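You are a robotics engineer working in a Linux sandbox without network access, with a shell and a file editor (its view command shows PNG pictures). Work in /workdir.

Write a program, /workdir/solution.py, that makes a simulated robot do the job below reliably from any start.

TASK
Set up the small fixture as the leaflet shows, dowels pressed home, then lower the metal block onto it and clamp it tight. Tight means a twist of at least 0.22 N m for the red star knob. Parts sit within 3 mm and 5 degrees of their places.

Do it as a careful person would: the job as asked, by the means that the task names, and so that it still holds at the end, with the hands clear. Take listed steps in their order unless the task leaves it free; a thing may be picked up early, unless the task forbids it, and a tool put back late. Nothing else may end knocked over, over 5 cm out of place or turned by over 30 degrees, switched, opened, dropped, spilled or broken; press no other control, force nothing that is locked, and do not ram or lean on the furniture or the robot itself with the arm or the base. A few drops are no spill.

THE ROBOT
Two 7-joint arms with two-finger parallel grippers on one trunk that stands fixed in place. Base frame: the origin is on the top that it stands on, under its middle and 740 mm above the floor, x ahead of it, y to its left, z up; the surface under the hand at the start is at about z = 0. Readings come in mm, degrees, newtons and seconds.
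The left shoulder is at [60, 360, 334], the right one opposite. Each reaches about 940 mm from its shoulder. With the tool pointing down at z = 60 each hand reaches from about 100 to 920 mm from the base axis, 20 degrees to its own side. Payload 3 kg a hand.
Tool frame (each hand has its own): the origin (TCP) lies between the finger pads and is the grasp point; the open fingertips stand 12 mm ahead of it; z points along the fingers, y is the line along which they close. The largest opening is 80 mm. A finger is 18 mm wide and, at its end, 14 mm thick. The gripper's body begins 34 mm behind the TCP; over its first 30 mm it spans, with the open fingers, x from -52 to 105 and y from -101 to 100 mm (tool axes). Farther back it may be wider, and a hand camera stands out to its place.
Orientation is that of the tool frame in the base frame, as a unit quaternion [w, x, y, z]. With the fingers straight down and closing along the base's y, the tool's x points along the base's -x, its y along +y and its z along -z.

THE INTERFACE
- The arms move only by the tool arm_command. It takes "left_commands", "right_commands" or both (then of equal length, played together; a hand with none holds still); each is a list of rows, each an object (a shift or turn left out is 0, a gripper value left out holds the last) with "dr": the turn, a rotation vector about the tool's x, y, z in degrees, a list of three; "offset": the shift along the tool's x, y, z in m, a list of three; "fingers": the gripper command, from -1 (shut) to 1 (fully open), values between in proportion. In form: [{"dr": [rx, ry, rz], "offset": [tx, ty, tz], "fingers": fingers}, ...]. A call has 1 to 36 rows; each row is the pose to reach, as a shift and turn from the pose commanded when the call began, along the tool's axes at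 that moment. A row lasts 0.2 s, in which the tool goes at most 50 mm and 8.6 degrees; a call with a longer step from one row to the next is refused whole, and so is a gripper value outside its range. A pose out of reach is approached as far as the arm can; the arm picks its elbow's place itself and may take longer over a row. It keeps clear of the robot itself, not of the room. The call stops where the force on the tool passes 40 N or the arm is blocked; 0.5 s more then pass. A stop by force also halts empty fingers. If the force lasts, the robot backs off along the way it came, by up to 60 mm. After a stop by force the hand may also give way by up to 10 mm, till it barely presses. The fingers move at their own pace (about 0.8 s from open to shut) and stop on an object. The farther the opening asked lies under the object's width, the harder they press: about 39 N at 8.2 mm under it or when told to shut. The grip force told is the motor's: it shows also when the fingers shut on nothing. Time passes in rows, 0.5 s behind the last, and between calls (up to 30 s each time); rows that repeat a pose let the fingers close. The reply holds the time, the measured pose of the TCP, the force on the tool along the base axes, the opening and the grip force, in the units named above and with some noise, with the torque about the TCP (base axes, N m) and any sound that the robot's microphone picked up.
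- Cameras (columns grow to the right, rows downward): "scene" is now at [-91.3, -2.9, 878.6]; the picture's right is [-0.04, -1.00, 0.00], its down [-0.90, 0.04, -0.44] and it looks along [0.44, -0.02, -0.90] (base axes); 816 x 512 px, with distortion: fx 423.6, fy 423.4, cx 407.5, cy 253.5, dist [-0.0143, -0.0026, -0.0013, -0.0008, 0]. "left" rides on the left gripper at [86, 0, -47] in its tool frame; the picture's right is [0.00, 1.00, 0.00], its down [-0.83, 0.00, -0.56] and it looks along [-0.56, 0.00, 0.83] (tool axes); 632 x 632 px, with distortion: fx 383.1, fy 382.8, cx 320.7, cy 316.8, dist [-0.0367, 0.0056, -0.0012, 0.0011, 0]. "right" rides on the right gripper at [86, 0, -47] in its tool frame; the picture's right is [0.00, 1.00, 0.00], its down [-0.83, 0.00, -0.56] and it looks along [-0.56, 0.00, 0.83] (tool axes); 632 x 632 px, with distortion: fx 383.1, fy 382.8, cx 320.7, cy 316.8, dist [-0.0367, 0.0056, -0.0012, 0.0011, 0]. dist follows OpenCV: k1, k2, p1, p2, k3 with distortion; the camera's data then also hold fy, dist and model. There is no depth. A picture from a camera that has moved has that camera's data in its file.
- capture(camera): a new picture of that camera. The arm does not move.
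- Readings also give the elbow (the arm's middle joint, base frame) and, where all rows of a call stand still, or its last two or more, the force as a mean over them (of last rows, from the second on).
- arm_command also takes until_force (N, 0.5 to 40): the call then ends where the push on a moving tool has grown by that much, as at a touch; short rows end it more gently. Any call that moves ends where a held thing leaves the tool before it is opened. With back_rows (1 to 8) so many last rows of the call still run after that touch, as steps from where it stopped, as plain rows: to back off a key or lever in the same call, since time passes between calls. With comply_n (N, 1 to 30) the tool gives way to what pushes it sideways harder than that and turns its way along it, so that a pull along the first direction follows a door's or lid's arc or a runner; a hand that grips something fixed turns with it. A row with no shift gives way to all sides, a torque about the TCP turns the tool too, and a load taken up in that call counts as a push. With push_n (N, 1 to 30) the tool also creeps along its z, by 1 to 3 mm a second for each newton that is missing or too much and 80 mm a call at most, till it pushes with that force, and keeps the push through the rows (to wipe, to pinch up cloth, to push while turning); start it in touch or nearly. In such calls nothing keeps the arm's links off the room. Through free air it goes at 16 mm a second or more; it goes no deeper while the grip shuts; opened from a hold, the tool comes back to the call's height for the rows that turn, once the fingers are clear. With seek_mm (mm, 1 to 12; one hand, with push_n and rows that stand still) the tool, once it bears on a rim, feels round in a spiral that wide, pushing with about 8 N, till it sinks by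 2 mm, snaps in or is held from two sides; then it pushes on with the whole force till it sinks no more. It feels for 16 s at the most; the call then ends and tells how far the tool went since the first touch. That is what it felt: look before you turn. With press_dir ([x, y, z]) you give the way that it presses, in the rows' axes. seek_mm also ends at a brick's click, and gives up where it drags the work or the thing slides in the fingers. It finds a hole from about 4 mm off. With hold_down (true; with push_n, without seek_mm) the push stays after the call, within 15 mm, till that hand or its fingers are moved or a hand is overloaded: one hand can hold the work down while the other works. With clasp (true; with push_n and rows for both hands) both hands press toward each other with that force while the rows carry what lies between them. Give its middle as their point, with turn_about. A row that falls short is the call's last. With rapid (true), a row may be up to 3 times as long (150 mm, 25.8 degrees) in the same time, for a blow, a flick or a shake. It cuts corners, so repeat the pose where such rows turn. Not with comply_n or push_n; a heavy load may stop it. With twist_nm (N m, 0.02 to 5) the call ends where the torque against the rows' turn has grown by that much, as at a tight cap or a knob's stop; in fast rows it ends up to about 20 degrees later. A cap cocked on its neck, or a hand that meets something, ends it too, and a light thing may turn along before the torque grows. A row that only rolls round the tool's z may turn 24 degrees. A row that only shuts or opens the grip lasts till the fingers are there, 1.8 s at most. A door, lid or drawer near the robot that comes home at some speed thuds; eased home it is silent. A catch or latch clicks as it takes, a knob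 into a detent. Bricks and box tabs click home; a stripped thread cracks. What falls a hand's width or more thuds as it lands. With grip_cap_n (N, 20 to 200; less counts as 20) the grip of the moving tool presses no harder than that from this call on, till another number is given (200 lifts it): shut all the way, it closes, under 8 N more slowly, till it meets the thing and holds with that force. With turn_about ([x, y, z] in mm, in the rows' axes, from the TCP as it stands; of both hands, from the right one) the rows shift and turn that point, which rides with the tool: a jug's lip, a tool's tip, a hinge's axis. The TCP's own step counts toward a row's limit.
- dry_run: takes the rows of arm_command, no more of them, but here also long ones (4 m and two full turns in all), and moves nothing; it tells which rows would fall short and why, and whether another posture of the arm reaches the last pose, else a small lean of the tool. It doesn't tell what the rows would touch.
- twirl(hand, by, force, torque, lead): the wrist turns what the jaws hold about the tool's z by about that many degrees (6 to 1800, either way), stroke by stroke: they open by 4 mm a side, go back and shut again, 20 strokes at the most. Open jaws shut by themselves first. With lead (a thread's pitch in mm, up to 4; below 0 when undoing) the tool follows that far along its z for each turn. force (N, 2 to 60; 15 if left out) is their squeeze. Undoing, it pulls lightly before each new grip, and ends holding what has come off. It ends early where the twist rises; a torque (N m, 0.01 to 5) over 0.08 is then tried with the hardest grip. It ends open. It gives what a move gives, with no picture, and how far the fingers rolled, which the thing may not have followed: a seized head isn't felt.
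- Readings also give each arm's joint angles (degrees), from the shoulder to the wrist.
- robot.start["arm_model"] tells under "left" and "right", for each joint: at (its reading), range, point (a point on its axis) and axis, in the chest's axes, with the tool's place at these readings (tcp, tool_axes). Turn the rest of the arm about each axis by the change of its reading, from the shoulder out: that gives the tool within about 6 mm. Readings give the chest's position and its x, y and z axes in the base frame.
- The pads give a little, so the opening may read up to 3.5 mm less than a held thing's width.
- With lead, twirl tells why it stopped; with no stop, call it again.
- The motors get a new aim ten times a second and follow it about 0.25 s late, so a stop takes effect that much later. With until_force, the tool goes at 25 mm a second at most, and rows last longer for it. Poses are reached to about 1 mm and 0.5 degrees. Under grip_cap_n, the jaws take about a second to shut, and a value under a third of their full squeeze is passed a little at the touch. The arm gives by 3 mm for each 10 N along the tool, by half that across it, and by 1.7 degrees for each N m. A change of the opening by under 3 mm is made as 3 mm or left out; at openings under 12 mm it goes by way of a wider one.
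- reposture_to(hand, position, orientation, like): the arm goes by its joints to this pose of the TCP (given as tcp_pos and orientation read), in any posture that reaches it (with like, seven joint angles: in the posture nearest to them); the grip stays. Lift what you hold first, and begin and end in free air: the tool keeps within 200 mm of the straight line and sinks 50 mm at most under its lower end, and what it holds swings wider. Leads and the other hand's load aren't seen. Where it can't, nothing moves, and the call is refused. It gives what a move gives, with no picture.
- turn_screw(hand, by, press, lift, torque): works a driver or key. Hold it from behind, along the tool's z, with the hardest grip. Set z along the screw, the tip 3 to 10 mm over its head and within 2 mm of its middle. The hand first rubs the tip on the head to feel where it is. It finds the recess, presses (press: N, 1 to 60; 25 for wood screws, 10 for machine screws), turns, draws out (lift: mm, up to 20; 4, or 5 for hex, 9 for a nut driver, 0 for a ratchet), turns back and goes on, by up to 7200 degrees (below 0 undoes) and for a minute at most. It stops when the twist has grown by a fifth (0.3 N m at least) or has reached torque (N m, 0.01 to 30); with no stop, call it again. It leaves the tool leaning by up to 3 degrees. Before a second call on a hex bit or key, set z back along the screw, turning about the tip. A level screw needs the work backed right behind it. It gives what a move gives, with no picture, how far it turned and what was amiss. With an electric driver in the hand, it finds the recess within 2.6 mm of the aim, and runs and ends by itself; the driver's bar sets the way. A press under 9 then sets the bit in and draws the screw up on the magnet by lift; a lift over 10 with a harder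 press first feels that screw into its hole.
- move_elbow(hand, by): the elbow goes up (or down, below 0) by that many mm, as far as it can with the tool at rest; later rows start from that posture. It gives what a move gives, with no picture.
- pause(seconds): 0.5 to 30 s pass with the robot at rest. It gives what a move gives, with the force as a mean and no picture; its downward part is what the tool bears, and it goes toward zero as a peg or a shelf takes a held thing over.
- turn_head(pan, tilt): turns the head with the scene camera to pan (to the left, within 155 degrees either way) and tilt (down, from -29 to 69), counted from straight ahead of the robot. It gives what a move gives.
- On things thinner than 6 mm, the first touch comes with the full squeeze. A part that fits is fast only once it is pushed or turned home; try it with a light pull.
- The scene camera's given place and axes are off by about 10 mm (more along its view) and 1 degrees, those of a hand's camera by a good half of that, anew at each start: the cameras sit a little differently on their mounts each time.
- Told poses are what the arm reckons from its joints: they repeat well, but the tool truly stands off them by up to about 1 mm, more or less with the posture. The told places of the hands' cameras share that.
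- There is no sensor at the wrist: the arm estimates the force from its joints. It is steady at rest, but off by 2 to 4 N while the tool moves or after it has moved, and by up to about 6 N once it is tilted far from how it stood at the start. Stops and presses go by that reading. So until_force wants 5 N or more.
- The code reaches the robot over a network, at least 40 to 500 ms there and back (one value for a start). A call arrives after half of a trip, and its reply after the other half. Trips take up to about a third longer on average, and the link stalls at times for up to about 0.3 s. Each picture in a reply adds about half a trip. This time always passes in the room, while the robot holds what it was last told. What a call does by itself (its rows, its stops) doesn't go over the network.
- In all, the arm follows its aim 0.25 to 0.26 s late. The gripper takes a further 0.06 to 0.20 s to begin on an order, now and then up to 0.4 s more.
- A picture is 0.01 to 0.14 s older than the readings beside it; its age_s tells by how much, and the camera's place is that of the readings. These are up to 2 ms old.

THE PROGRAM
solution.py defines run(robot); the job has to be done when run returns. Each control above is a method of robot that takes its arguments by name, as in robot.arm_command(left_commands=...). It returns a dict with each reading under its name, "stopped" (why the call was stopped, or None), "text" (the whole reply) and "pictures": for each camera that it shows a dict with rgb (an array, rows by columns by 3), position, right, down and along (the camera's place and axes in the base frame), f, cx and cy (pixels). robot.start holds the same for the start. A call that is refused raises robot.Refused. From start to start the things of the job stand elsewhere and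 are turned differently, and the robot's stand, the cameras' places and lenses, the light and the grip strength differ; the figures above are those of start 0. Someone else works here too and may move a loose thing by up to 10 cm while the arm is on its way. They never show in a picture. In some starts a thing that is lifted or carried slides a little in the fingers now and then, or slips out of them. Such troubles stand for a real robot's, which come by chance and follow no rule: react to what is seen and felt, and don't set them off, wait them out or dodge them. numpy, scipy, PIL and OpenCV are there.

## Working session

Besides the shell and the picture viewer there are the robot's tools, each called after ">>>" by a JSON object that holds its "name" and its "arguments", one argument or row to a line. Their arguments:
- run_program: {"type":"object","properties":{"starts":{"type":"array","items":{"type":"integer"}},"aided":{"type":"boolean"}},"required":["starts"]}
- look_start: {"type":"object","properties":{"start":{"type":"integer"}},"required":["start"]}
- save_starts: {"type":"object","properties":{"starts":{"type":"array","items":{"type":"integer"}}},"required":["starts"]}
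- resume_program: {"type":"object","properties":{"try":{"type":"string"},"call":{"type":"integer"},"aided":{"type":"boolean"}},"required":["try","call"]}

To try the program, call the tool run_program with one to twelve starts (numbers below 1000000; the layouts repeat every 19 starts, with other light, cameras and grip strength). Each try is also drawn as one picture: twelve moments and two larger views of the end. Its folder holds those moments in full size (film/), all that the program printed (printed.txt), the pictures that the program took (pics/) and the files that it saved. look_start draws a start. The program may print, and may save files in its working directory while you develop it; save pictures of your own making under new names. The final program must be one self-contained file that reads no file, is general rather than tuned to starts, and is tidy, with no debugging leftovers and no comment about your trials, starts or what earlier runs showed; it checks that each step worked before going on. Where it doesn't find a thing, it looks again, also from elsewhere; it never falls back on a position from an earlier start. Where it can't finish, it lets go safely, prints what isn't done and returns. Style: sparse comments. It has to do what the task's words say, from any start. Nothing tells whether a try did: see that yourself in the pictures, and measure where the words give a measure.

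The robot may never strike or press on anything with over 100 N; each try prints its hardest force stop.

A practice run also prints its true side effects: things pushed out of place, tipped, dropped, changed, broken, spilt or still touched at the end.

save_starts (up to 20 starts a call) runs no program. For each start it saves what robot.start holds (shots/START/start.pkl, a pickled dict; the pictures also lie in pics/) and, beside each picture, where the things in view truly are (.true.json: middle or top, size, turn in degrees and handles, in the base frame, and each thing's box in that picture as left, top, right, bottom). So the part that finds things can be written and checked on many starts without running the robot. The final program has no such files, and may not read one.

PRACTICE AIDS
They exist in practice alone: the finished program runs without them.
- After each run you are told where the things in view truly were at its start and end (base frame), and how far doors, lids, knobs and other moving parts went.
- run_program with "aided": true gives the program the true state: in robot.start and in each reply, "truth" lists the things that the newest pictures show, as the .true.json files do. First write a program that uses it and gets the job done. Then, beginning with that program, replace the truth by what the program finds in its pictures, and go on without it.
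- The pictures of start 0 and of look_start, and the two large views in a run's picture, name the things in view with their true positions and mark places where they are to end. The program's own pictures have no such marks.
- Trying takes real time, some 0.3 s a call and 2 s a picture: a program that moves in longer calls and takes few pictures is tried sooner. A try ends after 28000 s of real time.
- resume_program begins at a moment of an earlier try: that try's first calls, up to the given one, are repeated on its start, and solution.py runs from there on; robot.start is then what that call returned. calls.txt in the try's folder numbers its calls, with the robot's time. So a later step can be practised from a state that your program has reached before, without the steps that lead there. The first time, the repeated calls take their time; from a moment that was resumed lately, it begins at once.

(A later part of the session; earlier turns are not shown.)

```bash
cd /workdir && cat src/2_camera.py src/3_search.py
```

```text
# ---------------------------------------------------------------- pictures

class View:
    """A picture with its camera, whose told pose is corrected by `mount`."""

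    def __init__(self, picture, mount=np.eye(4), cover=()):
        u, _, vt = np.linalg.svd(np.array([picture["right"], picture["down"], picture["along"]]).T)
        self.told = pose(picture["position"])
        self.told[:3, :3] = u @ vt
        self.pose = self.told @ mount
        self.focal = np.array([picture["f"], picture.get("fy", picture["f"])])
        self.centre = np.array([picture["cx"], picture["cy"]])
        self.lens = np.array(picture.get("dist", np.zeros(5)), float)
        self.image = cv2.GaussianBlur(picture["rgb"].astype(np.float32), (0, 0), 0.7)
        self.cover = list(cover)

    @property
    def eye(self):
        return self.pose[:3, 3]

    def project(self, points, camera=None):
        camera = self.pose if camera is None else camera
        c = (np.asarray(points, float) - camera[:3, 3]) @ camera[:3, :3]
        depth = np.maximum(c[..., 2], 1)
        x, y = np.clip(c[..., 0] / depth, -1.6, 1.6), np.clip(c[..., 1] / depth, -1.6, 1.6)
        k1, k2, p1, p2, k3 = self.lens
        r = x * x + y * y
        g = 1 + r * (k1 + r * (k2 + r * k3))
        bent = np.stack([x * g + 2 * p1 * x * y + p2 * (r + 2 * x * x), y * g + p1 * (r + 2 * y * y) + 2 * p2 * x * y], -1)
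        return bent * self.focal + self.centre

    def contains(self, uv, border=5):
        height, width = self.image.shape[:2]
        return (uv >= border).all(-1) & (uv[..., 0] < width - border) & (uv[..., 1] < height - border)

    def sample(self, uv, image=None):
        uv = uv.astype(np.float32)
        return cv2.remap(self.image if image is None else image, uv[..., 0], uv[..., 1], cv2.INTER_LINEAR,
                         borderMode=cv2.BORDER_REPLICATE)

    def colours(self, points):
        return self.sample(self.project(points)[None])[0]

    def find_edges(self, points, directions, reach):
        """The best edge within `reach` pixels across each sample: its place, normal and strength."""
        uv = self.project(points)
        along = self.project(points + 0.1 * directions) - uv
        along /= norm(along, axis=1)[:, None] + 1e-12
        normal = np.c_[-along[:, 1], along[:, 0]]
        steps = np.arange(-reach - 1.5, reach + 1.6, 0.5)
        centres = uv[:, None] + normal[:, None] * steps[:, None]
        profile = np.mean([self.sample(centres + k * along[:, None]) for k in range(-2, 3)], 0)
        slope = norm(profile[:, 2:] - profile[:, :-2], axis=2)
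        steps, inner = steps[1:-1], slope[:, 1:-1]
        score = inner * ((inner >= slope[:, :-2]) & (inner > slope[:, 2:])) * np.exp(-0.5 * (steps[1:-1] / reach) ** 2)
        rows, best = np.arange(len(uv)), score.argmax(1) + 1
        before, peak, after = (slope[rows, best + k] for k in (-1, 0, 1))
        offset = steps[best] + np.clip(0.25 * (before - after) / np.minimum(before - 2 * peak + after, -1e-6), -0.3, 0.3)
        return uv + normal * offset[:, None], normal, peak * (score.max(1) > 0)


def own_edges(view, shape, T):
    """Samples of the marks and the outline that a shape shows to the view."""
    eye = apply(inv(T), view.eye)
    parts = [shape.marks[shape.marks[:, 2] < eye[2]]]
    if shape.hull is None:
        parts[0] = parts[0][~hidden(eye, parts[0][:, :3] + (0, 0, 3), shape.boxes[1:], 1.5)]
    elif ((apply(T, shape.hull) - view.eye) @ view.pose[:3, 2]).min() > 10:
        uv = view.project(apply(T, shape.hull))
        ring = cv2.convexHull(uv.astype(np.float32), returnPoints=False)[:, 0]
        for a, b in zip(ring, np.roll(ring, -1)):
            n = min(40, int(norm(uv[a] - uv[b]) / 4) + 1)
            parts.append(line(shape.hull[a], shape.hull[b], n, 0.5 / n))
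    return np.vstack(parts)


def visible_edges(view, members, T, boxes):
    """Edge samples that the view can see of a group: its members' names with their poses in it."""
    found = []
    for name, place in members.items():
        edges = own_edges(view, SHAPES[name], T @ place)
        edges = np.c_[apply(place, edges[:, :3]), edges[:, 3:] @ place[:3, :3].T]
        points = apply(T, edges[:, :3])
        others = boxes_of({other: T @ P for other, P in members.items() if other != name})
        found.append(edges[view.contains(view.project(points)) & ~hidden(view.eye, points, [*view.cover, *boxes, *others], 1.5)])
    return np.vstack(found)


def solve(misfit, x, spread, scale, rounds=3):
    """Robust least squares for pixel misfits, with x held near zero by its spread."""
    hold = np.diag((0.5 * max(1, scale) / np.asarray(spread, float)) ** 2)
    for _ in range(rounds):
        r = misfit(x)
        J = np.stack([(misfit(x + 0.01 * e) - r) / 0.01 for e in np.eye(len(x))], 1)
        weighted = J.T * (0.2 / (1 + (r / scale) ** 2))
        x = x - np.linalg.solve(weighted @ J + hold, weighted @ r + hold @ x)
    return x


def match(view, members, T, boxes, reach):
    """Pairs a group's samples with edges. Gives the samples' count and a misfit function of pose and camera."""
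    edges = visible_edges(view, members, T, boxes)
    if len(edges) < 8:
        return 0, lambda T, camera=None: np.zeros(0)
    found, normal, strength = view.find_edges(apply(T, edges[:, :3]), edges[:, 3:] @ T[:3, :3].T, reach)
    good = strength > 2.5
    points, found, normal = edges[good, :3], found[good], normal[good]
    return len(edges), lambda T, camera=None: ((view.project(apply(T, points), camera) - found) * normal).sum(1)


def fit(view, members, T, spread, boxes=(), reaches=(8, 5, 3, 2, 1.5), about=None):
    """Moves a pose, by `spread` in the frame `about`, onto the picture's edges. Gives it and the share that fits."""
    about = pose(T[:3, 3]) if about is None else about
    rest, x = inv(about) @ T, np.zeros(6)
    for reach in reaches:
        count, misfit = match(view, members, about @ twist(x) @ rest, boxes, reach)
        if not count:
            return T, 0.0
        x = solve(lambda x: misfit(about @ twist(x) @ rest), x, spread, max(0.5, reach / 3))
    T = about @ twist(x) @ rest
    return T, float((np.abs(misfit(T)) < 1).sum() / count)


def calibrate(views, fixture, boxes):
    """The fixture's pose and the camera's true mount from views that were each fitted to the fixture alone."""
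    spread = [30, 30, 0.3, 0.15, 0.15, 10, 10, 10, 20, 1.5, 1.5, 1.5]
    pairs = [match(view, alone("fixture"), own, boxes, 2)[1] for view, own in views]
    x = np.zeros(12)
    for scale in (10, 3, 1, 0.5):
        def misfit(x):
            return np.concatenate([pair(fixture @ twist(x), view.told @ twist(x[6:]))
                                   for pair, (view, _) in zip(pairs, views)])
        x = solve(misfit, x, spread, scale)
    return fixture @ twist(x), twist(x[6:]), float(np.median(np.abs(misfit(x))))


# ---------------------------------------------------------------- finding things

WORK_AREA = (-20, 720, -660, 620)
# The face that a thing turns upward: its middle's x, its height, its size in x and y, and the search's cell.
FACES = {"fixture": (31.5, 10, 153, 196, 4), "leaflet": (14, 8, 28, 420, 4), "block": (0, 58, 53, 101, 3),
         "holder": (0, 15, 46, 111, 3), "plate": (0, 18, 56, 158, 3), "strap": (0, 12, 98, 24, 2.5),
         "knob": (0, 20, 34, 34, 2), "thick": (0, 9, 26, 15, 2), "thin": (0, 7, 26, 11, 2)}

RIVALS = {"block": "holder", "holder": "block"}
FRONT_HOLES = [(y, z) for y in (-43, 43) for z in (20.5, -3.5)]


def around(T, radius):
    return T[0, 3] - radius, T[0, 3] + radius, T[1, 3] - radius, T[1, 3] + radius


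def ramp(value, low, high):
    return np.clip((value - low) / (high - low), 0, 1)


def refit(view, name, T, boxes=(), slack=4):
    """Fits a thing that lies on the table and is known to about `slack` mm."""
    reach = np.clip(slack * view.focal[0] / norm(T[:3, 3] - view.eye), 2, 14)
    spread = [2 * slack, 2 * slack, 0.2, 0.05, 0.05, 0.01 if name == "knob" else 8 if name in DOWELS else 3]
    return fit(view, alone(name), T, spread, boxes, np.geomspace(reach, 1.5, 5))


class Finder:
    """Looks for things that lie on the mat in one view."""

    def __init__(self, view):
        self.view, self.boxes = view, []
        red, green, blue = np.moveaxis(np.log(view.image + 6), 2, 0)
        self.green, self.greenness = green, green - (red + blue) / 2
        mat = np.median(self.greenness[self.greenness > np.percentile(self.greenness, 97) - 0.13])
        self.red = ramp(red - green, 0.2, 0.5)
        self.yellow = ramp(green - blue, 0.4, 0.6) * ramp(red - green, -0.15, -0.05)
        self.foreign = np.maximum(ramp(mat - self.greenness, 0.05, 0.15), np.maximum(self.red, self.yellow))
        self.free = np.ones_like(self.foreign)
        self.explain(view.cover)

    def explain(self, boxes):
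        """Takes what is known out of the search."""
        self.boxes += boxes
        for B, half in boxes:
            points = apply(B, corners(half + 1.5))
            if ((points - self.view.eye) @ self.view.pose[:3, 2]).min() > 5:
                cv2.fillConvexPoly(self.free, cv2.convexHull(self.view.project(points).round().astype(np.int32)), 0)

    def read(self, cue, T, points):
        return self.view.sample(self.view.project(apply(T, np.array(points, ndmin=3))), cue)

    def candidates(self, name, area):
        """Places where the thing's upper face stands out from the mat, best first, with their scores."""
        middle, height, length, width, cell = FACES[name]
        radius = np.hypot(length, width) / 2
        n = int(radius / cell) + 5
        x, y = np.mgrid[area[0] - n * cell:area[1] + n * cell:cell, area[2] - n * cell:area[3] + n * cell:cell]
        uv, uv_floor = (self.view.project(np.dstack([x, y, np.full(x.shape, z)])) for z in (height, 0))
        free = self.view.sample(uv, self.free) * self.view.contains(uv, 1)
        cue = self.view.sample(uv, np.maximum(self.red, self.yellow) if name == "knob" else self.foreign)
        inner = (cue - 0.5) * free
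        outer = (cue * self.view.sample(uv_floor, self.foreign) - 0.5) * free
        u, v = np.mgrid[-n:n + 1, -n:n + 1] * cell
        best, yaws = np.zeros(x.shape), np.zeros(x.shape)
        step = min(15, np.degrees(2.5 * cell / radius))
        for yaw in {"leaflet": np.arange(-40, 40, step), "knob": [0]}.get(name, np.arange(0, 180, step)):
            c, s = np.cos(np.radians(yaw)), np.sin(np.radians(yaw))
            along, across = u * c + v * s, v * c - u * s
            out = np.maximum(np.abs(along) - length / 2, np.abs(across) - width / 2)
            face = ramp(out, cell / 2, -cell / 2) * (out > -12)
            rim = ramp(out, 0.5, 0.5 + cell) * (out < 4 * cell) * (along < length / 2 if name == "leaflet" else 1)
            score = (cv2.filter2D(inner, -1, face / face.sum(), borderType=cv2.BORDER_CONSTANT)
                     - cv2.filter2D(outer, -1, rim / rim.sum(), borderType=cv2.BORDER_CONSTANT))
            yaws[score > best] = yaw
            best = np.maximum(best, score)
        x, y, best, yaws = (a[n:-n, n:-n] for a in (x, y, best, yaws))
        found = []
        while len(found) < 3 and best.max() > 0.58:
            k = np.unravel_index(best.argmax(), best.shape)
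            found.append((best[k], x[k], y[k], yaws[k]))
            best[np.hypot(x - x[k], y - y[k]) < radius + 3] = 0
        return [(score, lying(name, x, y, yaw + turn) @ pose((-middle, 0, 0)))
                for score, x, y, yaw in found for turn in ((0, 180) if name in ("fixture", "plate", "strap") else (0,))]

    def graded(self, name, area):
        """Fitted poses for a thing, best first, with grades from 0 to 2."""
        found = []
        for score, T in self.candidates(name, area):
            if name != "fixture" or self.read(self.yellow, T, np.linspace((-34, -30, 10), (-34, 30, 10), 12)).mean() > 0.15:
                T, fits = refit(self.view, name, T, self.boxes)
                found.append((T, score + fits))
        return sorted(found, key=lambda pair: -pair[1])

    def find(self, name, area=WORK_AREA):
        """The pose of a thing, or None. Either dowel passes for the other."""
        for T, grade in self.graded(name, area):
            rivals = self.graded(RIVALS[name], around(T, 45)) if name in RIVALS else []
            if grade > max([1.1] + [other for _, other in rivals]):
                return T
        return None

    def dowel_name(self, T):
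        """Tells the dowels apart, from close by, by the band that does not mirror the mat."""
        along, across = np.mgrid[-7:7.1, -13:13.1:0.5]
        profile = self.read(self.greenness, raised(T, 1), np.dstack([0 * along, across, along])).mean(0)
        band = np.maximum(np.median(np.r_[profile[:5], profile[-5:]]) - profile, 0)
        return "thick" if band.sum() / 2 > 12.2 * np.sort(band)[-5:].mean() else "thin"

    def facing_front(self, T):
        """The block's pose, turned so that the face with the small holes looks along -x."""
        side = np.sign(apply(inv(T), self.view.eye)[0])
        disc = circle(0, 0, 0, 1)[:, [2, 0, 1]]
        inside, outside = (np.median(self.read(self.green, T, [disc * r + (28 * side, y, z) for y, z in FRONT_HOLES]), 1)
                           for r in (1.5, 6.5))
        self.darkness = outside - inside
        has_holes = np.median(outside - inside) > 0.25
        return T if has_holes == (side < 0) else T @ pose(yaw=180)

    def on_lobe(self, T):
        """The knob's pose, turned so that a lobe points along x."""
        ring = circle(0, 0, 9, 17, 60)[:, :3]
        wave = self.read(self.red, T, ring)[0] @ np.exp(5j * np.arctan2(ring[:, 1], ring[:, 0]))
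        return T @ pose(yaw=np.degrees(np.angle(wave)) / 5)
```

```bash
cd /workdir && cat src/4_arm.py src/5_plan.py
```

```text
# ---------------------------------------------------------------- arms

CAMERA = pose((86, 0, -47), pitch=-34.2) @ pose(yaw=90)
ROBOT_BOXES = ([post(0, 0, 50, 0, 92), box(-100, 84, -28, 28, 88, 112), box(-50, 18, -18, 18, 112, 400)]
               + [b for y in (360, -360) for b in (box(-100, 80, y - 98, y + 98, 0, 20), post(60, y, 68, 0, 110),
                                                   post(60, y, 58, 110, 240), post(60, y, 90, 240, 420))])


class Chain:
    """The joints of one arm, for many postures at once."""

    def __init__(self, model, chest):
        self.points = np.array(model["point"]) + chest
        self.axes = np.array(model["axis"]) / norm(model["axis"], axis=1)[:, None]
        self.at = np.array(model["at"])
        self.low, self.high = np.array(model["range"]).T
        self.tip = pose(np.array(model["tcp"]) + chest)
        self.tip[:3, :3] = Rotation.from_matrix(np.array(model["tool_axes"]).T).as_matrix()
        self.shoulder = self.points[1]
        self.hand = np.sign(self.axes[0, 2])

    def forward(self, q):
        R, t = np.tile(np.eye(3), (len(q), 1, 1)), np.zeros((len(q), 3))
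        points, axes = [], []
        for j in range(7):
            points.append(R @ self.points[j] + t)
            axes.append(R @ self.axes[j])
            R = R @ Rotation.from_rotvec(np.outer(q[:, j] - self.at[j], self.axes[j]), degrees=True).as_matrix()
            t = points[-1] - R @ self.points[j]
        return R @ self.tip[:3, 3] + t, R @ self.tip[:3, :3], np.stack(points, 1), np.stack(axes, 1)

    def polar(self, T):
        """A tool pose around the shoulder: radius, bearing, and the heading as far as the wrist can wind."""
        x, y = T[:2, 3] - self.shoulder[:2]
        bearing = np.degrees(np.arctan2(y, x))
        middle = bearing - self.hand * (self.low[6] + self.high[6]) / 2
        return np.array([np.hypot(x, y), bearing, middle + wrap(heading(T) - middle)])

    def solve(self, poses):
        """Plain elbow-up postures for the poses, and how far each stays from its joints' ends (-1: none)."""
        poses = np.array(poses)
        _, bearing, yaw = np.array([self.polar(T) for T in poses]).T
        q = np.tile([0.0, 10, 0, 120, 0, 60, 0], (len(poses), 1))
        q[:, 0], q[:, 6] = self.hand * bearing, self.hand * (bearing - yaw)
        for _ in range(30):
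            tip, R, points, axes = self.forward(q)
            turn = Rotation.from_matrix(poses[:, :3, :3] @ R.transpose(0, 2, 1)).as_rotvec()
            error = np.c_[(poses[:, :3, 3] - tip) / 300, turn]
            J = np.concatenate([np.cross(axes, tip[:, None] - points) / 300, axes], 2).transpose(0, 2, 1)
            ease = np.radians(0.3 * (np.clip(q, self.low + 25, self.high - 25) - q))
            ease[:, 2] -= np.radians(0.1 * q[:, 2])
            pull = np.linalg.solve(J @ J.transpose(0, 2, 1) + 2e-4 * np.eye(6), error[..., None] - J @ ease[..., None])
            step = np.degrees((J.transpose(0, 2, 1) @ pull)[..., 0] + ease)
            q = np.clip(q + step / np.maximum(1, np.abs(step).max(1, keepdims=True) / 20), self.low, self.high)
        room = np.minimum(q - self.low, self.high - q).min(1)
        return q, np.where(norm(error, axis=1) < 0.01, room, -1), points

    def sweep(self, a, b):
        """Poses on the straight way from a to b, bent where it comes too near to the shoulder."""
        start, end = self.polar(a), self.polar(b)
        spin = end[2] - start[2]
        tilt = untwist(inv(a) @ pose(yaw=-spin) @ b)[3:]
        n = int(max(norm(b[:3, 3] - a[:3, 3]) / 30, abs(spin) / 12, norm(tilt) / 8)) + 1
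        path = []
        for t in np.linspace(0, 1, n + 1):
            T = pose(yaw=spin * t) @ a @ twist(np.r_[0, 0, 0, tilt * t])
            T[:3, 3] = a[:3, 3] + (b[:3, 3] - a[:3, 3]) * t
            out = T[:2, 3] - self.shoulder[:2]
            T[:2, 3] += out * max(0, min(430, start[0] + (end[0] - start[0]) * t) / norm(out) - 1)
            path.append(T)
        return path


class Arm:
    """One arm: its latest readings, its camera's mount, and what it holds."""

    def __init__(self, robot, side):
        self.robot, self.side = robot, side
        self.chain = Chain(robot.start["arm_model"][side], np.array(robot.start["chest position"]))
        self.outward = np.sign(self.chain.shoulder[1])
        self.home = tool(apply(pose((*self.chain.shoulder[:2], 400), 35 * self.outward), (450, 0, 0)), 0)
        self.mount, self.fixture = np.eye(4), None
        self.held, self.grip = None, None
        self.read(robot.start)

    def read(self, reply):
        w, x, y, z = reply[self.side + "_orientation"]
        self.pose = pose(reply[self.side + "_tcp_pos"])
        self.pose[:3, :3] = Rotation.from_quat([x, y, z, w]).as_matrix()
        self.force = np.array(reply[self.side + "_contact_force"])
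        self.moment = np.array(reply[self.side + "_moment"])
        self.opening = reply[self.side + "_gripper_width"]
        self.joints = np.array(reply[self.side + "_joint angles"])
        self.stopped, self.text = reply["stopped"], reply["text"]

    def rows(self, poses):
        rows, turn = [], np.zeros(3)
        for T in poses:
            v = untwist(inv(self.pose) @ T)
            long_way = v[3:] * (1 - 360 / (norm(v[3:]) + 1e-9))
            turn = long_way if norm(v[3:]) > 1 and norm(long_way - turn) < norm(v[3:] - turn) else v[3:]
            rows.append({"offset": (v[:3] / 1000).tolist(), "dr": turn.tolist()})
        return rows

    def command(self, rows, **options):
        self.read(self.robot.arm_command(**{self.side + "_commands": rows}, **options))

    def follow(self, path, step=30, turn=7.5, settle=1, **options):
        """Runs through the poses in rows of at most `step` mm. Tells whether nothing stopped it."""
        poses, last = [], self.pose
        for T in path:
            v = untwist(inv(last) @ T)
            n = int(max(norm(v[:3]) / step, norm(v[3:]) / turn)) + 1
            poses += [last @ twist(v * k / n) for k in range(1, n + 1)]
            last = T
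        poses += poses[-1:] * settle
        while poses:
            count = 1
            while count < min(36, len(poses)) and norm(untwist(inv(self.pose) @ poses[count])[3:]) < 150:
                count += 1
            self.command(self.rows(poses[:count]), **options)
            gap = untwist(inv(self.pose) @ poses[count - 1])
            if self.stopped or norm(gap[:3]) > 12 or norm(gap[3:]) > 5:
                return False
            poses = poses[count:]
        return True

    def can_follow(self, *paths):
        """Asks the robot whether it can run through the paths, one after the other."""
        each = 36 // len(paths)
        poses = [path[round(k)] for path in paths for k in np.linspace(len(path) - 1, 0, min(each, len(path)))[::-1]]
        try:
            return "fall short" not in self.robot.dry_run(**{self.side + "_commands": self.rows(poses)})["text"]
        except self.robot.Refused:
            return False

    def holds(self):
        return bool(self.held) and self.opening > WIDTHS[self.held] - 5

    def load(self):
        return placed(self.grip, SHAPES[self.held].boxes) if self.held else []

    def set_opening(self, opening):
        if abs(opening - self.opening) > 1:
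            self.command([{"fingers": float(np.clip(opening / 40 - 1, -1, 1))}] * 2)

    def cover(self):
        return placed(self.pose, PALM[:1] + finger_boxes(self.opening))

    def view(self):
        return View(self.robot.capture(camera=self.side)["pictures"][self.side], self.mount, self.cover())

    def reposture(self, T):
        q = self.chain.solve([T])[0][0]
        x, y, z, w = Rotation.from_matrix(T[:3, :3]).as_quat().tolist()
        self.read(self.robot.reposture_to(hand=self.side, position=T[:3, 3].tolist(), orientation=[w, x, y, z],
                                          like=q.tolist()))


# ---------------------------------------------------------------- planning

WIDTHS = {"plate": 56, "block": 56, "strap": 24, "knob": 38, "thin": 12, "thick": 16}
HAND_CORNERS = np.vstack([apply(B, corners(half)) for B, half in PALM])
BACK_LIMIT = 745
JAW_SLACK = 16
DOWEL_START = 7.5
FLAT = pose(pitch=-90)


def tip_depth(pitch):
    """How far the pads' lowest corner lies under the TCP."""
    return 12 * np.cos(np.radians(pitch)) + 9 * abs(np.sin(np.radians(pitch)))


def grasps(name):
    """Tool poses in the frame of a part with which it can be fitted: pose, width and cost."""
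    floor, width = 1.5 - SHAPES[name].half[0 if name in DOWELS else 2], WIDTHS[name]
    if name in ("plate", "block"):
        for side, pitch, off in itertools.product((1, -1), (0, 15, 30, 40), (0, 12, 18, 24, 30, 38)):
            z = floor + tip_depth(pitch) if name == "plate" else 17
            yield tool((0, -side * off, z), -90 * side, pitch), width, off / 8 + pitch / 40
    elif name == "strap":
        for yaw, pitch, x in itertools.product((0, 180), (0, 20, -12), (0, -10, -20)):
            yield tool((x, 0, floor + tip_depth(pitch)), yaw, pitch), width, abs(x) / 15 + abs(pitch) / 15 + (yaw == 0) / 2
    elif name == "knob":
        yield tool((0, 0, 4), 0), width, 0
    else:
        # A leaning hand leaves the dowel's -z end free and can stand it upright.
        for pitch in (45, 35, -22):
            at = (tip_depth(90 - abs(pitch)) + DOWEL_START - 12.5, 0, floor + tip_depth(pitch))
            yield FLAT @ tool(at, 180 * (pitch < 0), pitch), width, abs(pitch - 45) / 60


def rough_grasps(name):
    """Tool poses with which a part can be moved about on the table."""
    if name in DOWELS:
        for (yaw, width), pitch in itertools.product(((0, 0), (20, 8), (-20, 8), (90, 28 - WIDTHS[name])), (0, 25, 45, 60)):
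            at = (0, 0, 1.5 - SHAPES[name].half[0] + tip_depth(pitch))
            yield FLAT @ tool(at, yaw, pitch), WIDTHS[name] + width, abs(yaw) / 40 + pitch / 40
    elif name == "knob":
        for pitch in (0, 20, 35, 50):
            yield tool((0, 0, 6), 0, pitch), WIDTHS[name], pitch / 30
    else:
        yield from grasps(name)
        for yaw, pitch, x in itertools.product((0, 180), (0, 20, 40, 55), (0, -20, 20, -34, 34)) if name == "strap" else ():
            yield tool((x, 0, tip_depth(pitch) - 4.5), yaw, pitch), WIDTHS[name], abs(x) / 15 + pitch / 15


def alike(name, T):
    """The poses in which a lying part looks the same."""
    turns = {"knob": range(0, 360, 36), "thin": (0, 180), "thick": (0, 180)}.get(name, (0,))
    return [moved(T, T[:2, 3], turn) for turn in turns]


def moved(T, to, turn=0):
    return pose((*to, 0), turn) @ pose((*-T[:2, 3], 0)) @ T


def seats(name):
    """The poses in the fixture in which a part may be let go."""
    if name in DOWELS:
        return [pose((*SEATS[name][:2, 3], PALLET_TOP + 14 - DOWEL_START), yaw) for yaw in range(0, 360, 15)]
    if name == "knob":
        return [SEATS[name] @ pose(yaw=yaw) for yaw in range(0, 360, 30)]
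    return [SEATS[name]]


def looking(target, yaw, pitch, span):
    """The tool pose that aims the hand's camera at a point."""
    camera = tool((0, 0, 0), yaw, pitch) @ CAMERA
    return tool(target - camera[:3, 2] * span - camera[:3, 3], yaw, pitch)


def links(joints):
    """Points along the forearm and wrist."""
    return np.vstack([np.linspace(joints[3], joints[5], 8), joints[6]])


class Room:
    """What stands around one arm, as boxes and as points."""

    def __init__(self, arm, things, extra=()):
        self.chain = arm.chain
        self.boxes = boxes_of(things)
        self.points = np.vstack([apply(T, SHAPES[name].points) for name, T in things.items()]
                                + [skin([*ROBOT_BOXES, *extra], 20)])

    def near(self, centre, radius):
        return self.points[norm(self.points - centre, axis=1) < radius]

    def gap(self, T, opening, load=()):
        """The least distance from a hand with its load to anything; the table counts for the palm alone."""
        boxes = placed(T, [*PALM, *load]) + placed(raised(T, 7), finger_boxes(opening))
        outline = apply(T, HAND_CORNERS)
        return min(distance(self.near(apply(T, (0, 0, -90)), 240), boxes), outline[:, 2].min(),
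                   BACK_LIMIT - outline[:, 0].max(), 60)

    def arm_is_clear(self, joints):
        points = links(joints)
        return min(points[:, 2].min(), distance(points, self.boxes), BACK_LIMIT - points[:, 0].max()) > 66

    def strain(self, poses, opening, lifts=(0, 30, 60), least=4):
        """A cost for each pose with its way up: high where it is tight or hard to reach, infinite if impossible."""
        costs = np.full(len(poses), np.inf)
        _, play, joints = self.chain.solve([raised(T, lift) for lift in (lifts[0], lifts[-1]) for T in poses])
        play = play.reshape(2, -1).min(0)
        for k in np.flatnonzero(play > 2):
            if self.arm_is_clear(joints[k]) and self.gap(poses[k], opening) >= least:
                gap = min(self.gap(raised(poses[k], lift), opening) for lift in lifts)
                if gap >= least:
                    across = abs(poses[k][1, 3] - self.chain.shoulder[1])
                    costs[k] = 4 * least / gap + 25 / min(play[k], 40) + max(0, across - 480) / 60
        return costs

    def route(self, a, b, opening, load=()):
        """A way from a to b that rises no higher than it must."""
        for floor in range(int(min(a[2, 3], b[2, 3])), 460, 20):
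            path = self.chain.sweep(*(raised(T, max(0, floor - T[2, 3])) for T in (a, b)))
            _, play, joints = self.chain.solve(path)
            if (all(self.gap(T, opening, load) >= min(20, self.gap(raised(T, 300), opening, load)) for T in path)
                    and all(map(self.arm_is_clear, joints[play > 0]))):
                break
        return path + [b]
```

```bash
cd /workdir && cat src/6_job.py
```

```text
# ---------------------------------------------------------------- the job

STEPS = ("plate", "thin", "thick", "block", "strap", "knob")
# How far over its seat a part first meets the fixture, how far over it it may be let go, and the push to get it there.
ENTRIES = {"plate": (PIN_TOP - POST_TOP, 3, 10), "thin": (DOWEL_START, 4, 8), "thick": (DOWEL_START, 4, 8),
           "block": (14, 3, 13), "strap": (STUD_TOP - BLOCK_TOP, 3, 10), "knob": (STUD_TOP - STRAP_TOP, 12, 10)}
TWIST = 0.45


class Workplace:
    """Knows where things are, and moves the arms among them."""

    def __init__(self, robot):
        self.robot = robot
        self.arms = [Arm(robot, side) for side in ("left", "right")]
        self.things = {}
        self.members = alone("fixture")
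        self.scene_shift = np.zeros(3)

    def known(self, arm, *without):
        """The poses of all things, the fixture's as this arm reckons it."""
        fixture = self.things["fixture"] if arm.fixture is None else arm.fixture
        poses = {**self.things, **{name: fixture @ seat for name, seat in self.members.items()}}
        return {name: T for name, T in poses.items() if name not in (*without, arm.held)}

    def room(self, arm, *without):
        other, = (other for other in self.arms if other is not arm)
        return Room(arm, self.known(arm, *without), placed(other.home, PALM))

    def park(self, arm):
        if norm(arm.pose[:3, 3] - arm.home[:3, 3]) > 10:
            path = self.room(arm).route(arm.pose, arm.home, arm.opening) if "fixture" in self.things else None
            if not (path and arm.can_follow(path) and arm.follow(path)):
                arm.follow([raised(arm.pose, max(0, 400 - arm.pose[2, 3]))])
        if np.abs(arm.joints - arm.chain.solve([arm.home])[0][0]).max() > 12:
            arm.reposture(arm.home)

    def make_way(self, arm):
        for other in self.arms:
            if other is not arm:
                self.park(other)

    def travel(self, arm, goal):
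        self.make_way(arm)
        room = self.room(arm)
        path = room.route(arm.pose, goal, arm.opening, arm.load())
        if not arm.can_follow(path):
            if not arm.held:
                self.park(arm)
                path = room.route(arm.pose, goal, arm.opening)
            if not arm.can_follow(path):
                raise Trouble(f"the {arm.side} arm finds no way")
        if not arm.follow(path, settle=2):
            raise Trouble(f"the {arm.side} arm was stopped on its way: {arm.stopped}")

    def go_to_best(self, poses, opening, least, arms=None, without=(), costs=0):
        """Takes the arm that suits best to the easiest of the poses."""
        options = []
        for arm in arms or self.arms:
            strain = self.room(arm, *without).strain(poses, opening, (0, 30), least) + costs
            options += [(cost, arm, T) for cost, T in zip(strain, poses) if np.isfinite(cost)]
        for _, arm, T in sorted(options, key=lambda option: option[0])[:40]:
            self.make_way(arm)
            if not arm.can_follow(self.room(arm).route(arm.pose, T, opening)):
                self.park(arm)
                if not arm.can_follow(self.room(arm).route(arm.pose, T, opening)):
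                    continue
            arm.set_opening(opening)
            self.travel(arm, T)
            return arm
        raise Trouble("no hand can get there")

    def look_at(self, target, marks=(), pitches=(30, 15, 45, 0), yaws=range(0, 360, 30), span=210, arms=None, without=()):
        """A hand's picture of a point, from a side where nothing hides the marks."""
        poses = [looking(target, yaw, pitch, span) for pitch in pitches for yaw in yaws]
        boxes = boxes_of(self.known(self.arms[0], *without))
        marks = np.vstack([target, *marks])
        costs = [20 * hidden((T @ CAMERA)[:3, 3], marks, boxes, 2).mean() + k // len(yaws) / 2 for k, T in enumerate(poses)]
        arm = self.go_to_best(poses, 80, 15, arms, costs=np.array(costs))
        return arm, arm.view()

    def notice(self, view, again):
        """Searches a view for the loose things: where they were, if `again`, and then everywhere."""
        finder = Finder(view)
        if "fixture" in self.things:
            finder.explain(boxes_of({name: self.things["fixture"] @ seat for name, seat in self.members.items()}))
        loose = [name for name in FACES if name not in self.things or again and name not in self.members]
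        loose = [name for name in loose if name == "fixture" or name not in self.members]
        for name in [name for name in loose if name in self.things]:
            T = finder.find(name, around(self.things[name], 22))
            if T is not None:
                loose.remove(name)
                finder.explain(boxes_of({name: T}))
        if not again:
            finder.explain(boxes_of(self.things))
        missed = []
        for name in loose:
            T = finder.find(name)
            if T is None:
                missed.append(name)
            else:
                self.things[name] = T
                finder.explain(boxes_of({name: T}))
        return missed

    def scene(self):
        view = View(self.robot.capture(camera="scene")["pictures"]["scene"])
        view.pose = shifted(view.pose, self.scene_shift)
        return view

    def survey(self):
        for arm in self.arms:
            self.park(arm)
        return self.notice(self.scene(), True)

    def search(self, name):
        """Looks over the whole mat with the hands' cameras."""
        self.things.pop(name, None)
        for x, y in ((330, -330), (330, 330), (200, 0), (520, -430), (520, 430), (450, 0), (250, -520), (250, 520)):
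            try:
                _, view = self.look_at((x, y, 0), span=380)
            except Trouble:
                continue
            if name not in self.notice(view, False):
                return
        raise Trouble(f"the {name} is nowhere to be seen")

    def calibrate(self, arm):
        """Finds the fixture as this arm reckons it, and how the arm's camera sits."""
        views, guess = [], self.things["fixture"]
        boxes = boxes_of(self.known(arm, "fixture"))
        for yaw, pitch, span in ((0, 30, 280), (45, 15, 280), (-90, 0, 260), (-135, 15, 280), (-45, 10, 260), (-180, 30, 280)):
            try:
                _, view = self.look_at(apply(guess, (31, 0, 10)), (), (pitch,), [heading(guess) + yaw * arm.outward], span, [arm],
                                       ["fixture"])
            except Trouble:
                continue
            for depth in (0, 12, -12, 24, -24):
                view.pose = view.told @ pose((0, 0, depth))
                T = Finder(view).find("fixture", around(guess @ pose((31, 0, 0)), 60))
                if T is not None:
                    T, fits = fit(view, alone("fixture"), T, [20, 20, 20, 1, 1, 3], boxes, (14, 8, 5, 3, 2))
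                    if fits > 0.7:
                        views.append((view, T))
                        break
            if len(views) == 4:
                break
        if len(views) < 3:
            raise Trouble("the fixture is not seen well")
        fixture, mount, misfit = calibrate(views, lying("fixture", *views[0][1][:2, 3], heading(views[0][1])), boxes)
        if misfit > 0.6:
            raise Trouble("the pictures of the fixture disagree")
        arm.fixture, arm.mount = fixture, mount
        shift = np.r_[fixture[:2, 3] - guess[:2, 3], 0]
        self.scene_shift += shift
        self.things = {**{name: shifted(T, shift) for name, T in self.things.items()}, "fixture": fixture}

    def refresh(self, arm, view, *without):
        """Corrects the poses of the loose things that a hand's picture shows."""
        for name, T in self.known(arm, *self.members, *without).items():
            if norm(T[:3, 3] - view.eye) < (600 if name == "leaflet" else 380):
                T, fits = refit(view, name, T, boxes_of(self.known(arm, name)), 7)
                if fits > 0.65:
                    self.things[name] = T

    def inspect(self, name):
        """Finds a part with a hand's camera, with the way round that it lies."""
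        if name in self.survey() and name not in self.things:
            self.search(name)
        for attempt in range(4):
            T = self.things[name]
            marks = apply(T, corners(SHAPES[name].half))
            if name == "block":
                yaws = [heading(T) + side + turn for side in (0, 180) for turn in (0, 20, -20, 35, -35)]
                arm, view = self.look_at(T[:3, 3], marks, (0, -12, 8, -24), yaws, 230, without=[name])
            else:
                arm, view = self.look_at(T[:3, 3], marks, without=[name])
            finder = Finder(view)
            finder.explain(boxes_of({member: arm.fixture @ seat for member, seat in self.members.items()}))
            found = finder.find(name, around(T, 25))
            if found is None:
                if name in self.survey() or attempt:
                    self.search(name)
                continue
            seen = finder.dowel_name(found) if name in DOWELS else name
            if seen != name and seen not in self.members:
                self.things[name], self.things[seen] = self.things.get(seen), lying(seen, *found[:2, 3], heading(found))
                if self.things[name] is None:
                    self.search(name)
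                continue
            self.things[name] = {"block": finder.facing_front, "knob": finder.on_lobe}.get(name, np.array)(found)
            self.refresh(arm, view, name)
            return
        raise Trouble(f"the {name} is not seen well")


class Job(Workplace):
    """Handles the parts."""

    def fittings(self, name):
        """The ways to hold a part so that it can be fitted: cost, arm, grasp, width and seat."""
        found = []
        for arm in self.arms:
            room = self.room(arm, name)
            for grasp, width, cost in grasps(name):
                strain = room.strain([arm.fixture @ seat @ grasp for seat in seats(name)], width + 8, (0, 30, 60, 90))
                found += [(cost + strain[k], arm, grasp, width, seats(name)[k])
                          for k in strain.argsort()[:3] if np.isfinite(strain[k])]
        return found

    def picks(self, name, poses, ways):
        """Pairs poses of a part with ways to hold it, cheapest first."""
        found = []
        for arm in self.arms:
            pairs = [(way, T) for way in ways if way[1] is arm for T in poses]
            for width in {way[3] for way, _ in pairs}:
                some = [(way, T) for way, T in pairs if way[3] == width]
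                strain = self.room(arm, name).strain([T @ way[2] for way, T in some], width + JAW_SLACK)
                found += [(way[0] + cost, T, *way[1:]) for (way, T), cost in zip(some, strain) if np.isfinite(cost)]
        return sorted(found, key=lambda pick: pick[0])

    def can_carry(self, arm, name, grasp, width, T, goal, over):
        """Asks the robot whether it can go for the part and take it from T to the goal."""
        self.make_way(arm)
        load = placed(inv(grasp), SHAPES[name].boxes)
        there = self.room(arm).route(arm.pose, raised(T @ grasp, 50), width + JAW_SLACK) + [T @ grasp]
        on = self.room(arm, name).route(raised(T @ grasp, 25), raised(goal @ grasp, over), width, load) + [goal @ grasp]
        return arm.can_follow(there, on)

    def bring(self, name):
        """Picks a part up, first moving it to where it can be taken the right way if need be. Gives arm and seat."""
        ways = self.fittings(name)
        for _ in range(3):
            self.inspect(name)
            for _, T, arm, grasp, width, seat in self.picks(name, alike(name, self.things[name]), ways)[:10]:
                if self.can_carry(arm, name, grasp, width, T, arm.fixture @ seat, ENTRIES[name][0] + 25):
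                    self.pick(arm, name, T, grasp, width)
                    return arm, seat
            if not self.shift(name, ways):
                self.drag(name)
        raise Trouble(f"the {name} cannot be taken the right way")

    def free_spots(self, name, start):
        """Open places on the mat, the best first."""
        points = self.room(self.arms[0], name).points[:, :2]
        radius, rated = norm(SHAPES[name].half), []
        for spot in itertools.product(range(160, 540, 40), range(-440, 441, 40)):
            clear = norm(points - spot, axis=1).min() - radius
            if clear > 20:
                rated.append((norm(start - spot) / 100 + 6 * max(0, 1 - clear / 100), spot))
        return [spot for _, spot in sorted(rated)]

    def shift(self, name, ways):
        """Sets a part down where it can be taken in one of the ways."""
        rough = [(cost, arm, grasp, width, None) for arm in self.arms for grasp, width, cost in rough_grasps(name)]
        holds = self.picks(name, alike(name, self.things[name]), rough)[:8]
        ways = sorted(ways, key=lambda way: way[0])[:10]
        for spot in self.free_spots(name, self.things[name][:2, 3])[:40:2] if holds else ():
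            turned_ways = self.picks(name, [moved(self.things[name], spot, turn) for turn in range(0, 360, 30)], ways)
            for cost, place, *_ in turned_ways[:6]:
                for _, T, arm, grasp, width, _ in holds if cost < ways[0][0] + 3 else ():
                    for _, goal, *_ in self.picks(name, alike(name, place), [(0, arm, grasp, width, None)])[:2]:
                        if self.can_carry(arm, name, grasp, width, T, goal, 25):
                            self.pick(arm, name, T, grasp, width)
                            self.put_down(arm, goal @ grasp)
                            return True
        return False

    def tows(self, name):
        """Straight tows that take a part through free space to where a hand can grip it: cost and shift."""
        T, room, found = self.things[name], self.room(self.arms[0], name), []
        rough = [(cost, arm, grasp, width, None) for arm in self.arms for grasp, width, cost in rough_grasps(name)]
        for bearing in heading(T) + np.arange(0, 360, 30):
            way = pose(yaw=bearing)[:3, 0]
            for length in range(20, 260, 20):
                if distance(room.near(T[:3, 3] + way * length, 120), boxes_of({name: shifted(T, way * length)})) < 3:
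                    break
                holds = self.picks(name, alike(name, shifted(T, way * length)), rough)
                if holds:
                    found.append((length / 100 + holds[0][0], way * (length + 15)))
                    break
        return sorted(found, key=lambda tow: tow[0])

    def drag(self, name):
        """Tows a part that no hand can grip into the open, under the shut fingertips."""
        T, half = self.things[name], SHAPES[name].half
        spots = [T[:3, 3] + T[:3, half.argmax()] * half.max() * k for k in (0, 0.3, -0.3, 0.6, -0.6)]
        for _, way in self.tows(name):
            poses = [tool((*spot[:2], 2 * T[2, 3] + tip_depth(pitch)), yaw, pitch) for spot in spots
                     for pitch in (0, 15, 35, 55) for yaw in heading(T) + np.arange(0, 360, 30)]
            options = []
            for arm in self.arms:
                room = self.room(arm, name)
                strain = np.max([room.strain([shifted(P, way * t) for P in poses], 0) for t in np.linspace(0, 1, 6)], 0)
                options += [(cost - (P[:3, 3] - T[:3, 3]) @ way / norm(way) / 20, arm, P)
                            for cost, P in zip(strain, poses) if np.isfinite(cost)]
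            for _, arm, P in sorted(options, key=lambda option: option[0])[:6]:
                self.make_way(arm)
                if arm.can_follow(self.room(arm).route(arm.pose, raised(P, 25), 0), [P, shifted(P, way)]):
                    arm.set_opening(0)
                    self.travel(arm, raised(P, 25))
                    arm.follow([raised(P, -4)], 2, until_force=6)
                    arm.follow([shifted(arm.pose, way)], 6, push_n=8, press_dir=(-P[2, :3]).tolist())
                    arm.follow([raised(arm.pose, 40)], 8)
                    self.things[name] = shifted(T, way)
                    return
        raise Trouble(f"the {name} lies where no hand can get at it")

    def pick(self, arm, name, T, grasp, width):
        """Goes down over a part, looking again on the way, and lifts it."""
        others = boxes_of(self.known(arm, name))
        arm.set_opening(width + JAW_SLACK)
        self.travel(arm, raised(T @ grasp, 50))
        seen, fits = refit(arm.view(), name, T, others)
        if fits < 0.4:
            raise Trouble(f"the {name} is no longer where it was")
        T = seen
        if not (arm.follow([raised(T @ grasp, 22)], 10, until_force=10) and arm.follow([raised(T @ grasp, 5)], 4, until_force=10)
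                and arm.follow([T @ grasp], 3, until_force=10)):
            raise Trouble(f"the fingers met something beside the {name}")
        seen, fits = refit(arm.view(), name, T, others, 1.5)
        if fits < 0.25:
            raise Trouble(f"the {name} is not between the fingers")
        arm.set_opening(0)
        if not -4 < arm.opening - (28 if width > WIDTHS[name] + 10 else WIDTHS[name]) < 2:
            arm.set_opening(width + JAW_SLACK)
            raise Trouble(f"the {name} was not gripped well")
        arm.held, arm.grip = name, self.between_pads(inv(arm.pose) @ T, inv(grasp))
        if not arm.follow([raised(arm.pose, 25)], 8, settle=2):
            raise Trouble(f"the {name} was not lifted")

    @staticmethod
    def between_pads(grip, planned):
        """A part's pose in the hand, as the closing jaws leave it."""
        off = untwist(grip @ inv(planned))
        return twist(off * (1, 0, 1, 0, 1, 0)) @ planned

    def put_down(self, arm, goal):
        name = arm.held
        self.travel(arm, raised(goal, 25))
        arm.follow([raised(goal, -1)], 2, until_force=8)
        self.things[name] = arm.pose @ arm.grip
        self.let_go(arm)

    def let_go(self, arm):
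        arm.set_opening(arm.opening + 10)
        arm.held = None
        arm.follow([raised(arm.pose, 45)], 8)

    def watch(self, arm):
        """Measures, in one picture, how the part sits in the fingers and where the fixture is."""
        name, view = arm.held, arm.view()
        spread = [1, 1, 1, 0.3, 2, 0.3] if name in (*DOWELS, "knob") else [4, 1.5, 4, 0.5, 5, 0.5]
        part, fits = None, 0
        for slide in (0, -3, 3, -7, 7):
            for side, tilt in itertools.product((0, -2.5, 2.5), (0, -5, 5, -10, 10, -16, 16)) if fits < 0.8 else ():
                start = arm.pose @ pose(CAMERA[:3, 1] * slide + (0, side, 0), pitch=tilt) @ arm.grip
                T, share = fit(view, alone(name), start, spread, (), (9, 6, 3, 2, 1.5), arm.pose)
                if share - abs(tilt) / 300 > fits + 0.02:
                    part, fits = T, share - abs(tilt) / 300
        print("watch", round(fits, 2))
        if fits < 0.35 or not arm.holds():
            raise Trouble(f"the {name} does not sit in the fingers")
        arm.grip = inv(arm.pose) @ part
        return self.fixture_in(arm, view, boxes_of({name: part}))

    def fixture_in(self, arm, view, boxes):
        boxes = boxes + boxes_of(self.known(arm, *self.members))
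        fixture, fits = fit(view, self.members, arm.fixture, [2, 2, 1, 0.15, 0.15, 0.5], boxes)
        return fixture if fits > 0.5 else arm.fixture

    def lower(self, arm, seat):
        """Lowers the held part to its seat. Where it bears on a rim, it looks again, and then feels for the way in."""
        name = arm.held
        entry, slack, force = ENTRIES[name]
        self.travel(arm, raised(arm.fixture @ seat, entry + 25) @ inv(arm.grip))
        for feels in (0, 2, 2):
            goal = self.watch(arm) @ seat @ inv(arm.grip)
            if all(arm.follow([raised(goal, entry + height)], 5, settle=2, until_force=12) for height in (12, 6, 3)):
                for feel in range(feels + 1):
                    if feel:
                        arm.command([{}] * 3, push_n=8, seek_mm=4, press_dir=(-arm.pose[2, :3]).tolist())
                        goal[:2, 3] = arm.pose[:2, 3]
                    arm.follow([raised(goal, -2 * (name not in DOWELS))], 1.5, until_force=force)
                    short = arm.pose[2, 3] - goal[2, 3]
                    print("short", round(short, 1))
                    if arm.holds() and short < slack:
                        return raised(seat, short if name in (*DOWELS, "knob") else 0)
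            if not arm.holds():
                raise Trouble(f"the {name} slipped out")
            arm.follow([raised(arm.pose, goal[2, 3] + entry + 25 - arm.pose[2, 3])], 5, settle=2)
        raise Trouble(f"the {name} does not go home")

    def measure(self, arm, name, seat):
        """How far a part is off a seat, along the fixture's axes, by the hand's picture. None if it is not there."""
        view = arm.view()
        fixture = self.fixture_in(arm, view, boxes_of({name: arm.fixture @ seat}))
        T, fits = max((fit(view, alone(name), fixture @ raised(seat, lift), [2, 2, 4, 1, 1, 1], boxes_of(self.known(arm, name)))
                       for lift in (0, -3, 3)), key=lambda found: round(found[1], 1))
        T = inv(fixture) @ T
        print("check", name, T[:3, 3] - seat[:3, 3], round(angle_between(T[:3, 2], seat[:3, 2]), 1), round(fits, 2))
        return T[:3, 3] - seat[:3, 3] if fits > 0.4 and angle_between(T[:3, 2], seat[:3, 2]) < 4 else None

    def confirm(self, arm, name, seat):
        for again in (False, True):
            if again:
                arm, _ = self.look_at(apply(arm.fixture, seat[:3, 3]), pitches=(15, 0, 30), without=[name])
            off = self.measure(arm, name, seat)
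            if off is not None and norm(off) < 3:
                return
        raise Trouble(f"the {name} is not at its place")

    def go_over(self, point, opening, name):
        """Sets a hand upright 25 mm over a point of the fixture. Gives the arm and the tool's pose at that point."""
        poses = [tool(apply(self.things["fixture"], point + (0, 0, 25)), yaw) for yaw in range(0, 360, 30)]
        arm = self.go_to_best(poses, opening, 10, without=[name])
        return arm, tool(apply(arm.fixture, point), heading(arm.pose))

    def press(self, name):
        """Presses a dowel home with the shut fingertips, giving way to what pushes them sideways."""
        arm, goal = self.go_over(SEATS[name][:3, 3] + (0, 0, 14 + tip_depth(0)), 0, name)
        arm.follow([raised(goal, 13)], 4, settle=3)
        rest = arm.force
        arm.follow([raised(goal, 5)], 1.5, settle=3)
        for _ in range(16):
            push, short = arm.force - rest, arm.pose[2, 3] - goal[2, 3]
            if arm.stopped or short < -3 or short < 1.5 and push[2] > 24:
                break
            arm.follow([shifted(arm.pose, (*0.13 * push[:2], -6 if push[2] > 34 else -1.2))], 3, settle=3)
        short = arm.pose[2, 3] - goal[2, 3]
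        arm.follow([raised(arm.pose, 40)], 8)
        if short < -3:
            self.things[name] = arm.fixture @ self.members.pop(name)
            raise Trouble(f"the {name} is not in its hole")
        if short > 1.5:
            raise Trouble(f"the {name} is not pressed home")

    def tighten(self):
        """Runs the knob down the stud until it takes the twist."""
        arm, goal = self.go_over(SEATS["knob"][:3, 3] + (0, 0, 15), 58, "knob")
        off = self.measure(arm, "knob", raised(SEATS["knob"], 5))
        if off is None:
            raise Trouble("the knob is not seen on the stud")
        arm.follow([raised(goal, max(off[2], -5) - 6)], 4, until_force=12)
        for _ in range(9):
            arm.read(self.robot.twirl(hand=arm.side, by=720, force=20, torque=TWIST / 2, lead=1.25))
            if arm.stopped and self.takes_twist(arm):
                arm.follow([raised(arm.pose, 45)], 8)
                return self.confirm(arm, "knob", SEATS["knob"])
        raise Trouble("the knob does not get tight")

    def takes_twist(self, arm):
        """Turns the knob on in small steps. Tells whether the twist rose to its mark."""
        rest, twists, start = [], [0, 0, 0], arm.pose
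        for _ in range(3):
            arm.read(self.robot.pause(seconds=0.5))
            rest.append(arm.moment[2])
        arm.set_opening(0)
        while len(twists) < 30 and np.mean(twists[-3:]) < TWIST and not arm.stopped:
            arm.command([{"dr": [0, 0, 2]}] * 4)
            twists.append(arm.moment[2] - np.mean(rest))
        print("twists", np.round(np.array(rest) * 100), np.round(np.array(twists[3:]) * 100))
        arm.set_opening(58)
        arm.follow([start])
        return np.mean(twists[-3:]) >= TWIST

    def mount(self, name):
        if name not in self.members:
            arm, seat = self.bring(name)
            seat = self.lower(arm, seat)
            self.let_go(arm)
            self.confirm(arm, name, seat)
            self.members[name] = SEATS[name]
            del self.things[name]
        if name in DOWELS:
            self.press(name)
        elif name == "knob":
            self.tighten()

    def recover(self):
        """Frees the hands after a step that went wrong."""
        for arm in self.arms:
            if not arm.holds():
                arm.held = None
            if arm.pose[2, 3] < 250:
                arm.follow([raised(arm.pose, 50)], 8)
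            if arm.held:
                self.put_down(arm, self.things[arm.held] @ inv(arm.grip))

    def work(self):
        self.survey()
        for pan, tilt in ((0, 62), (0, 52), (12, 66), (-12, 66)):
            if not {"fixture", "leaflet"} <= self.things.keys():
                self.robot.turn_head(pan=pan, tilt=tilt)
                self.survey()
        if "fixture" not in self.things:
            raise Trouble("the fixture is nowhere to be seen")
        for arm in self.arms:
            self.calibrate(arm)
        for name in STEPS:
            for attempt in range(4):
                try:
                    self.mount(name)
                    break
                except Trouble as trouble:
                    print("trouble:", trouble)
                    self.recover()
            else:
                return
        self.survey()
        print("Done")


def run(robot):
    Job(robot).work()
```

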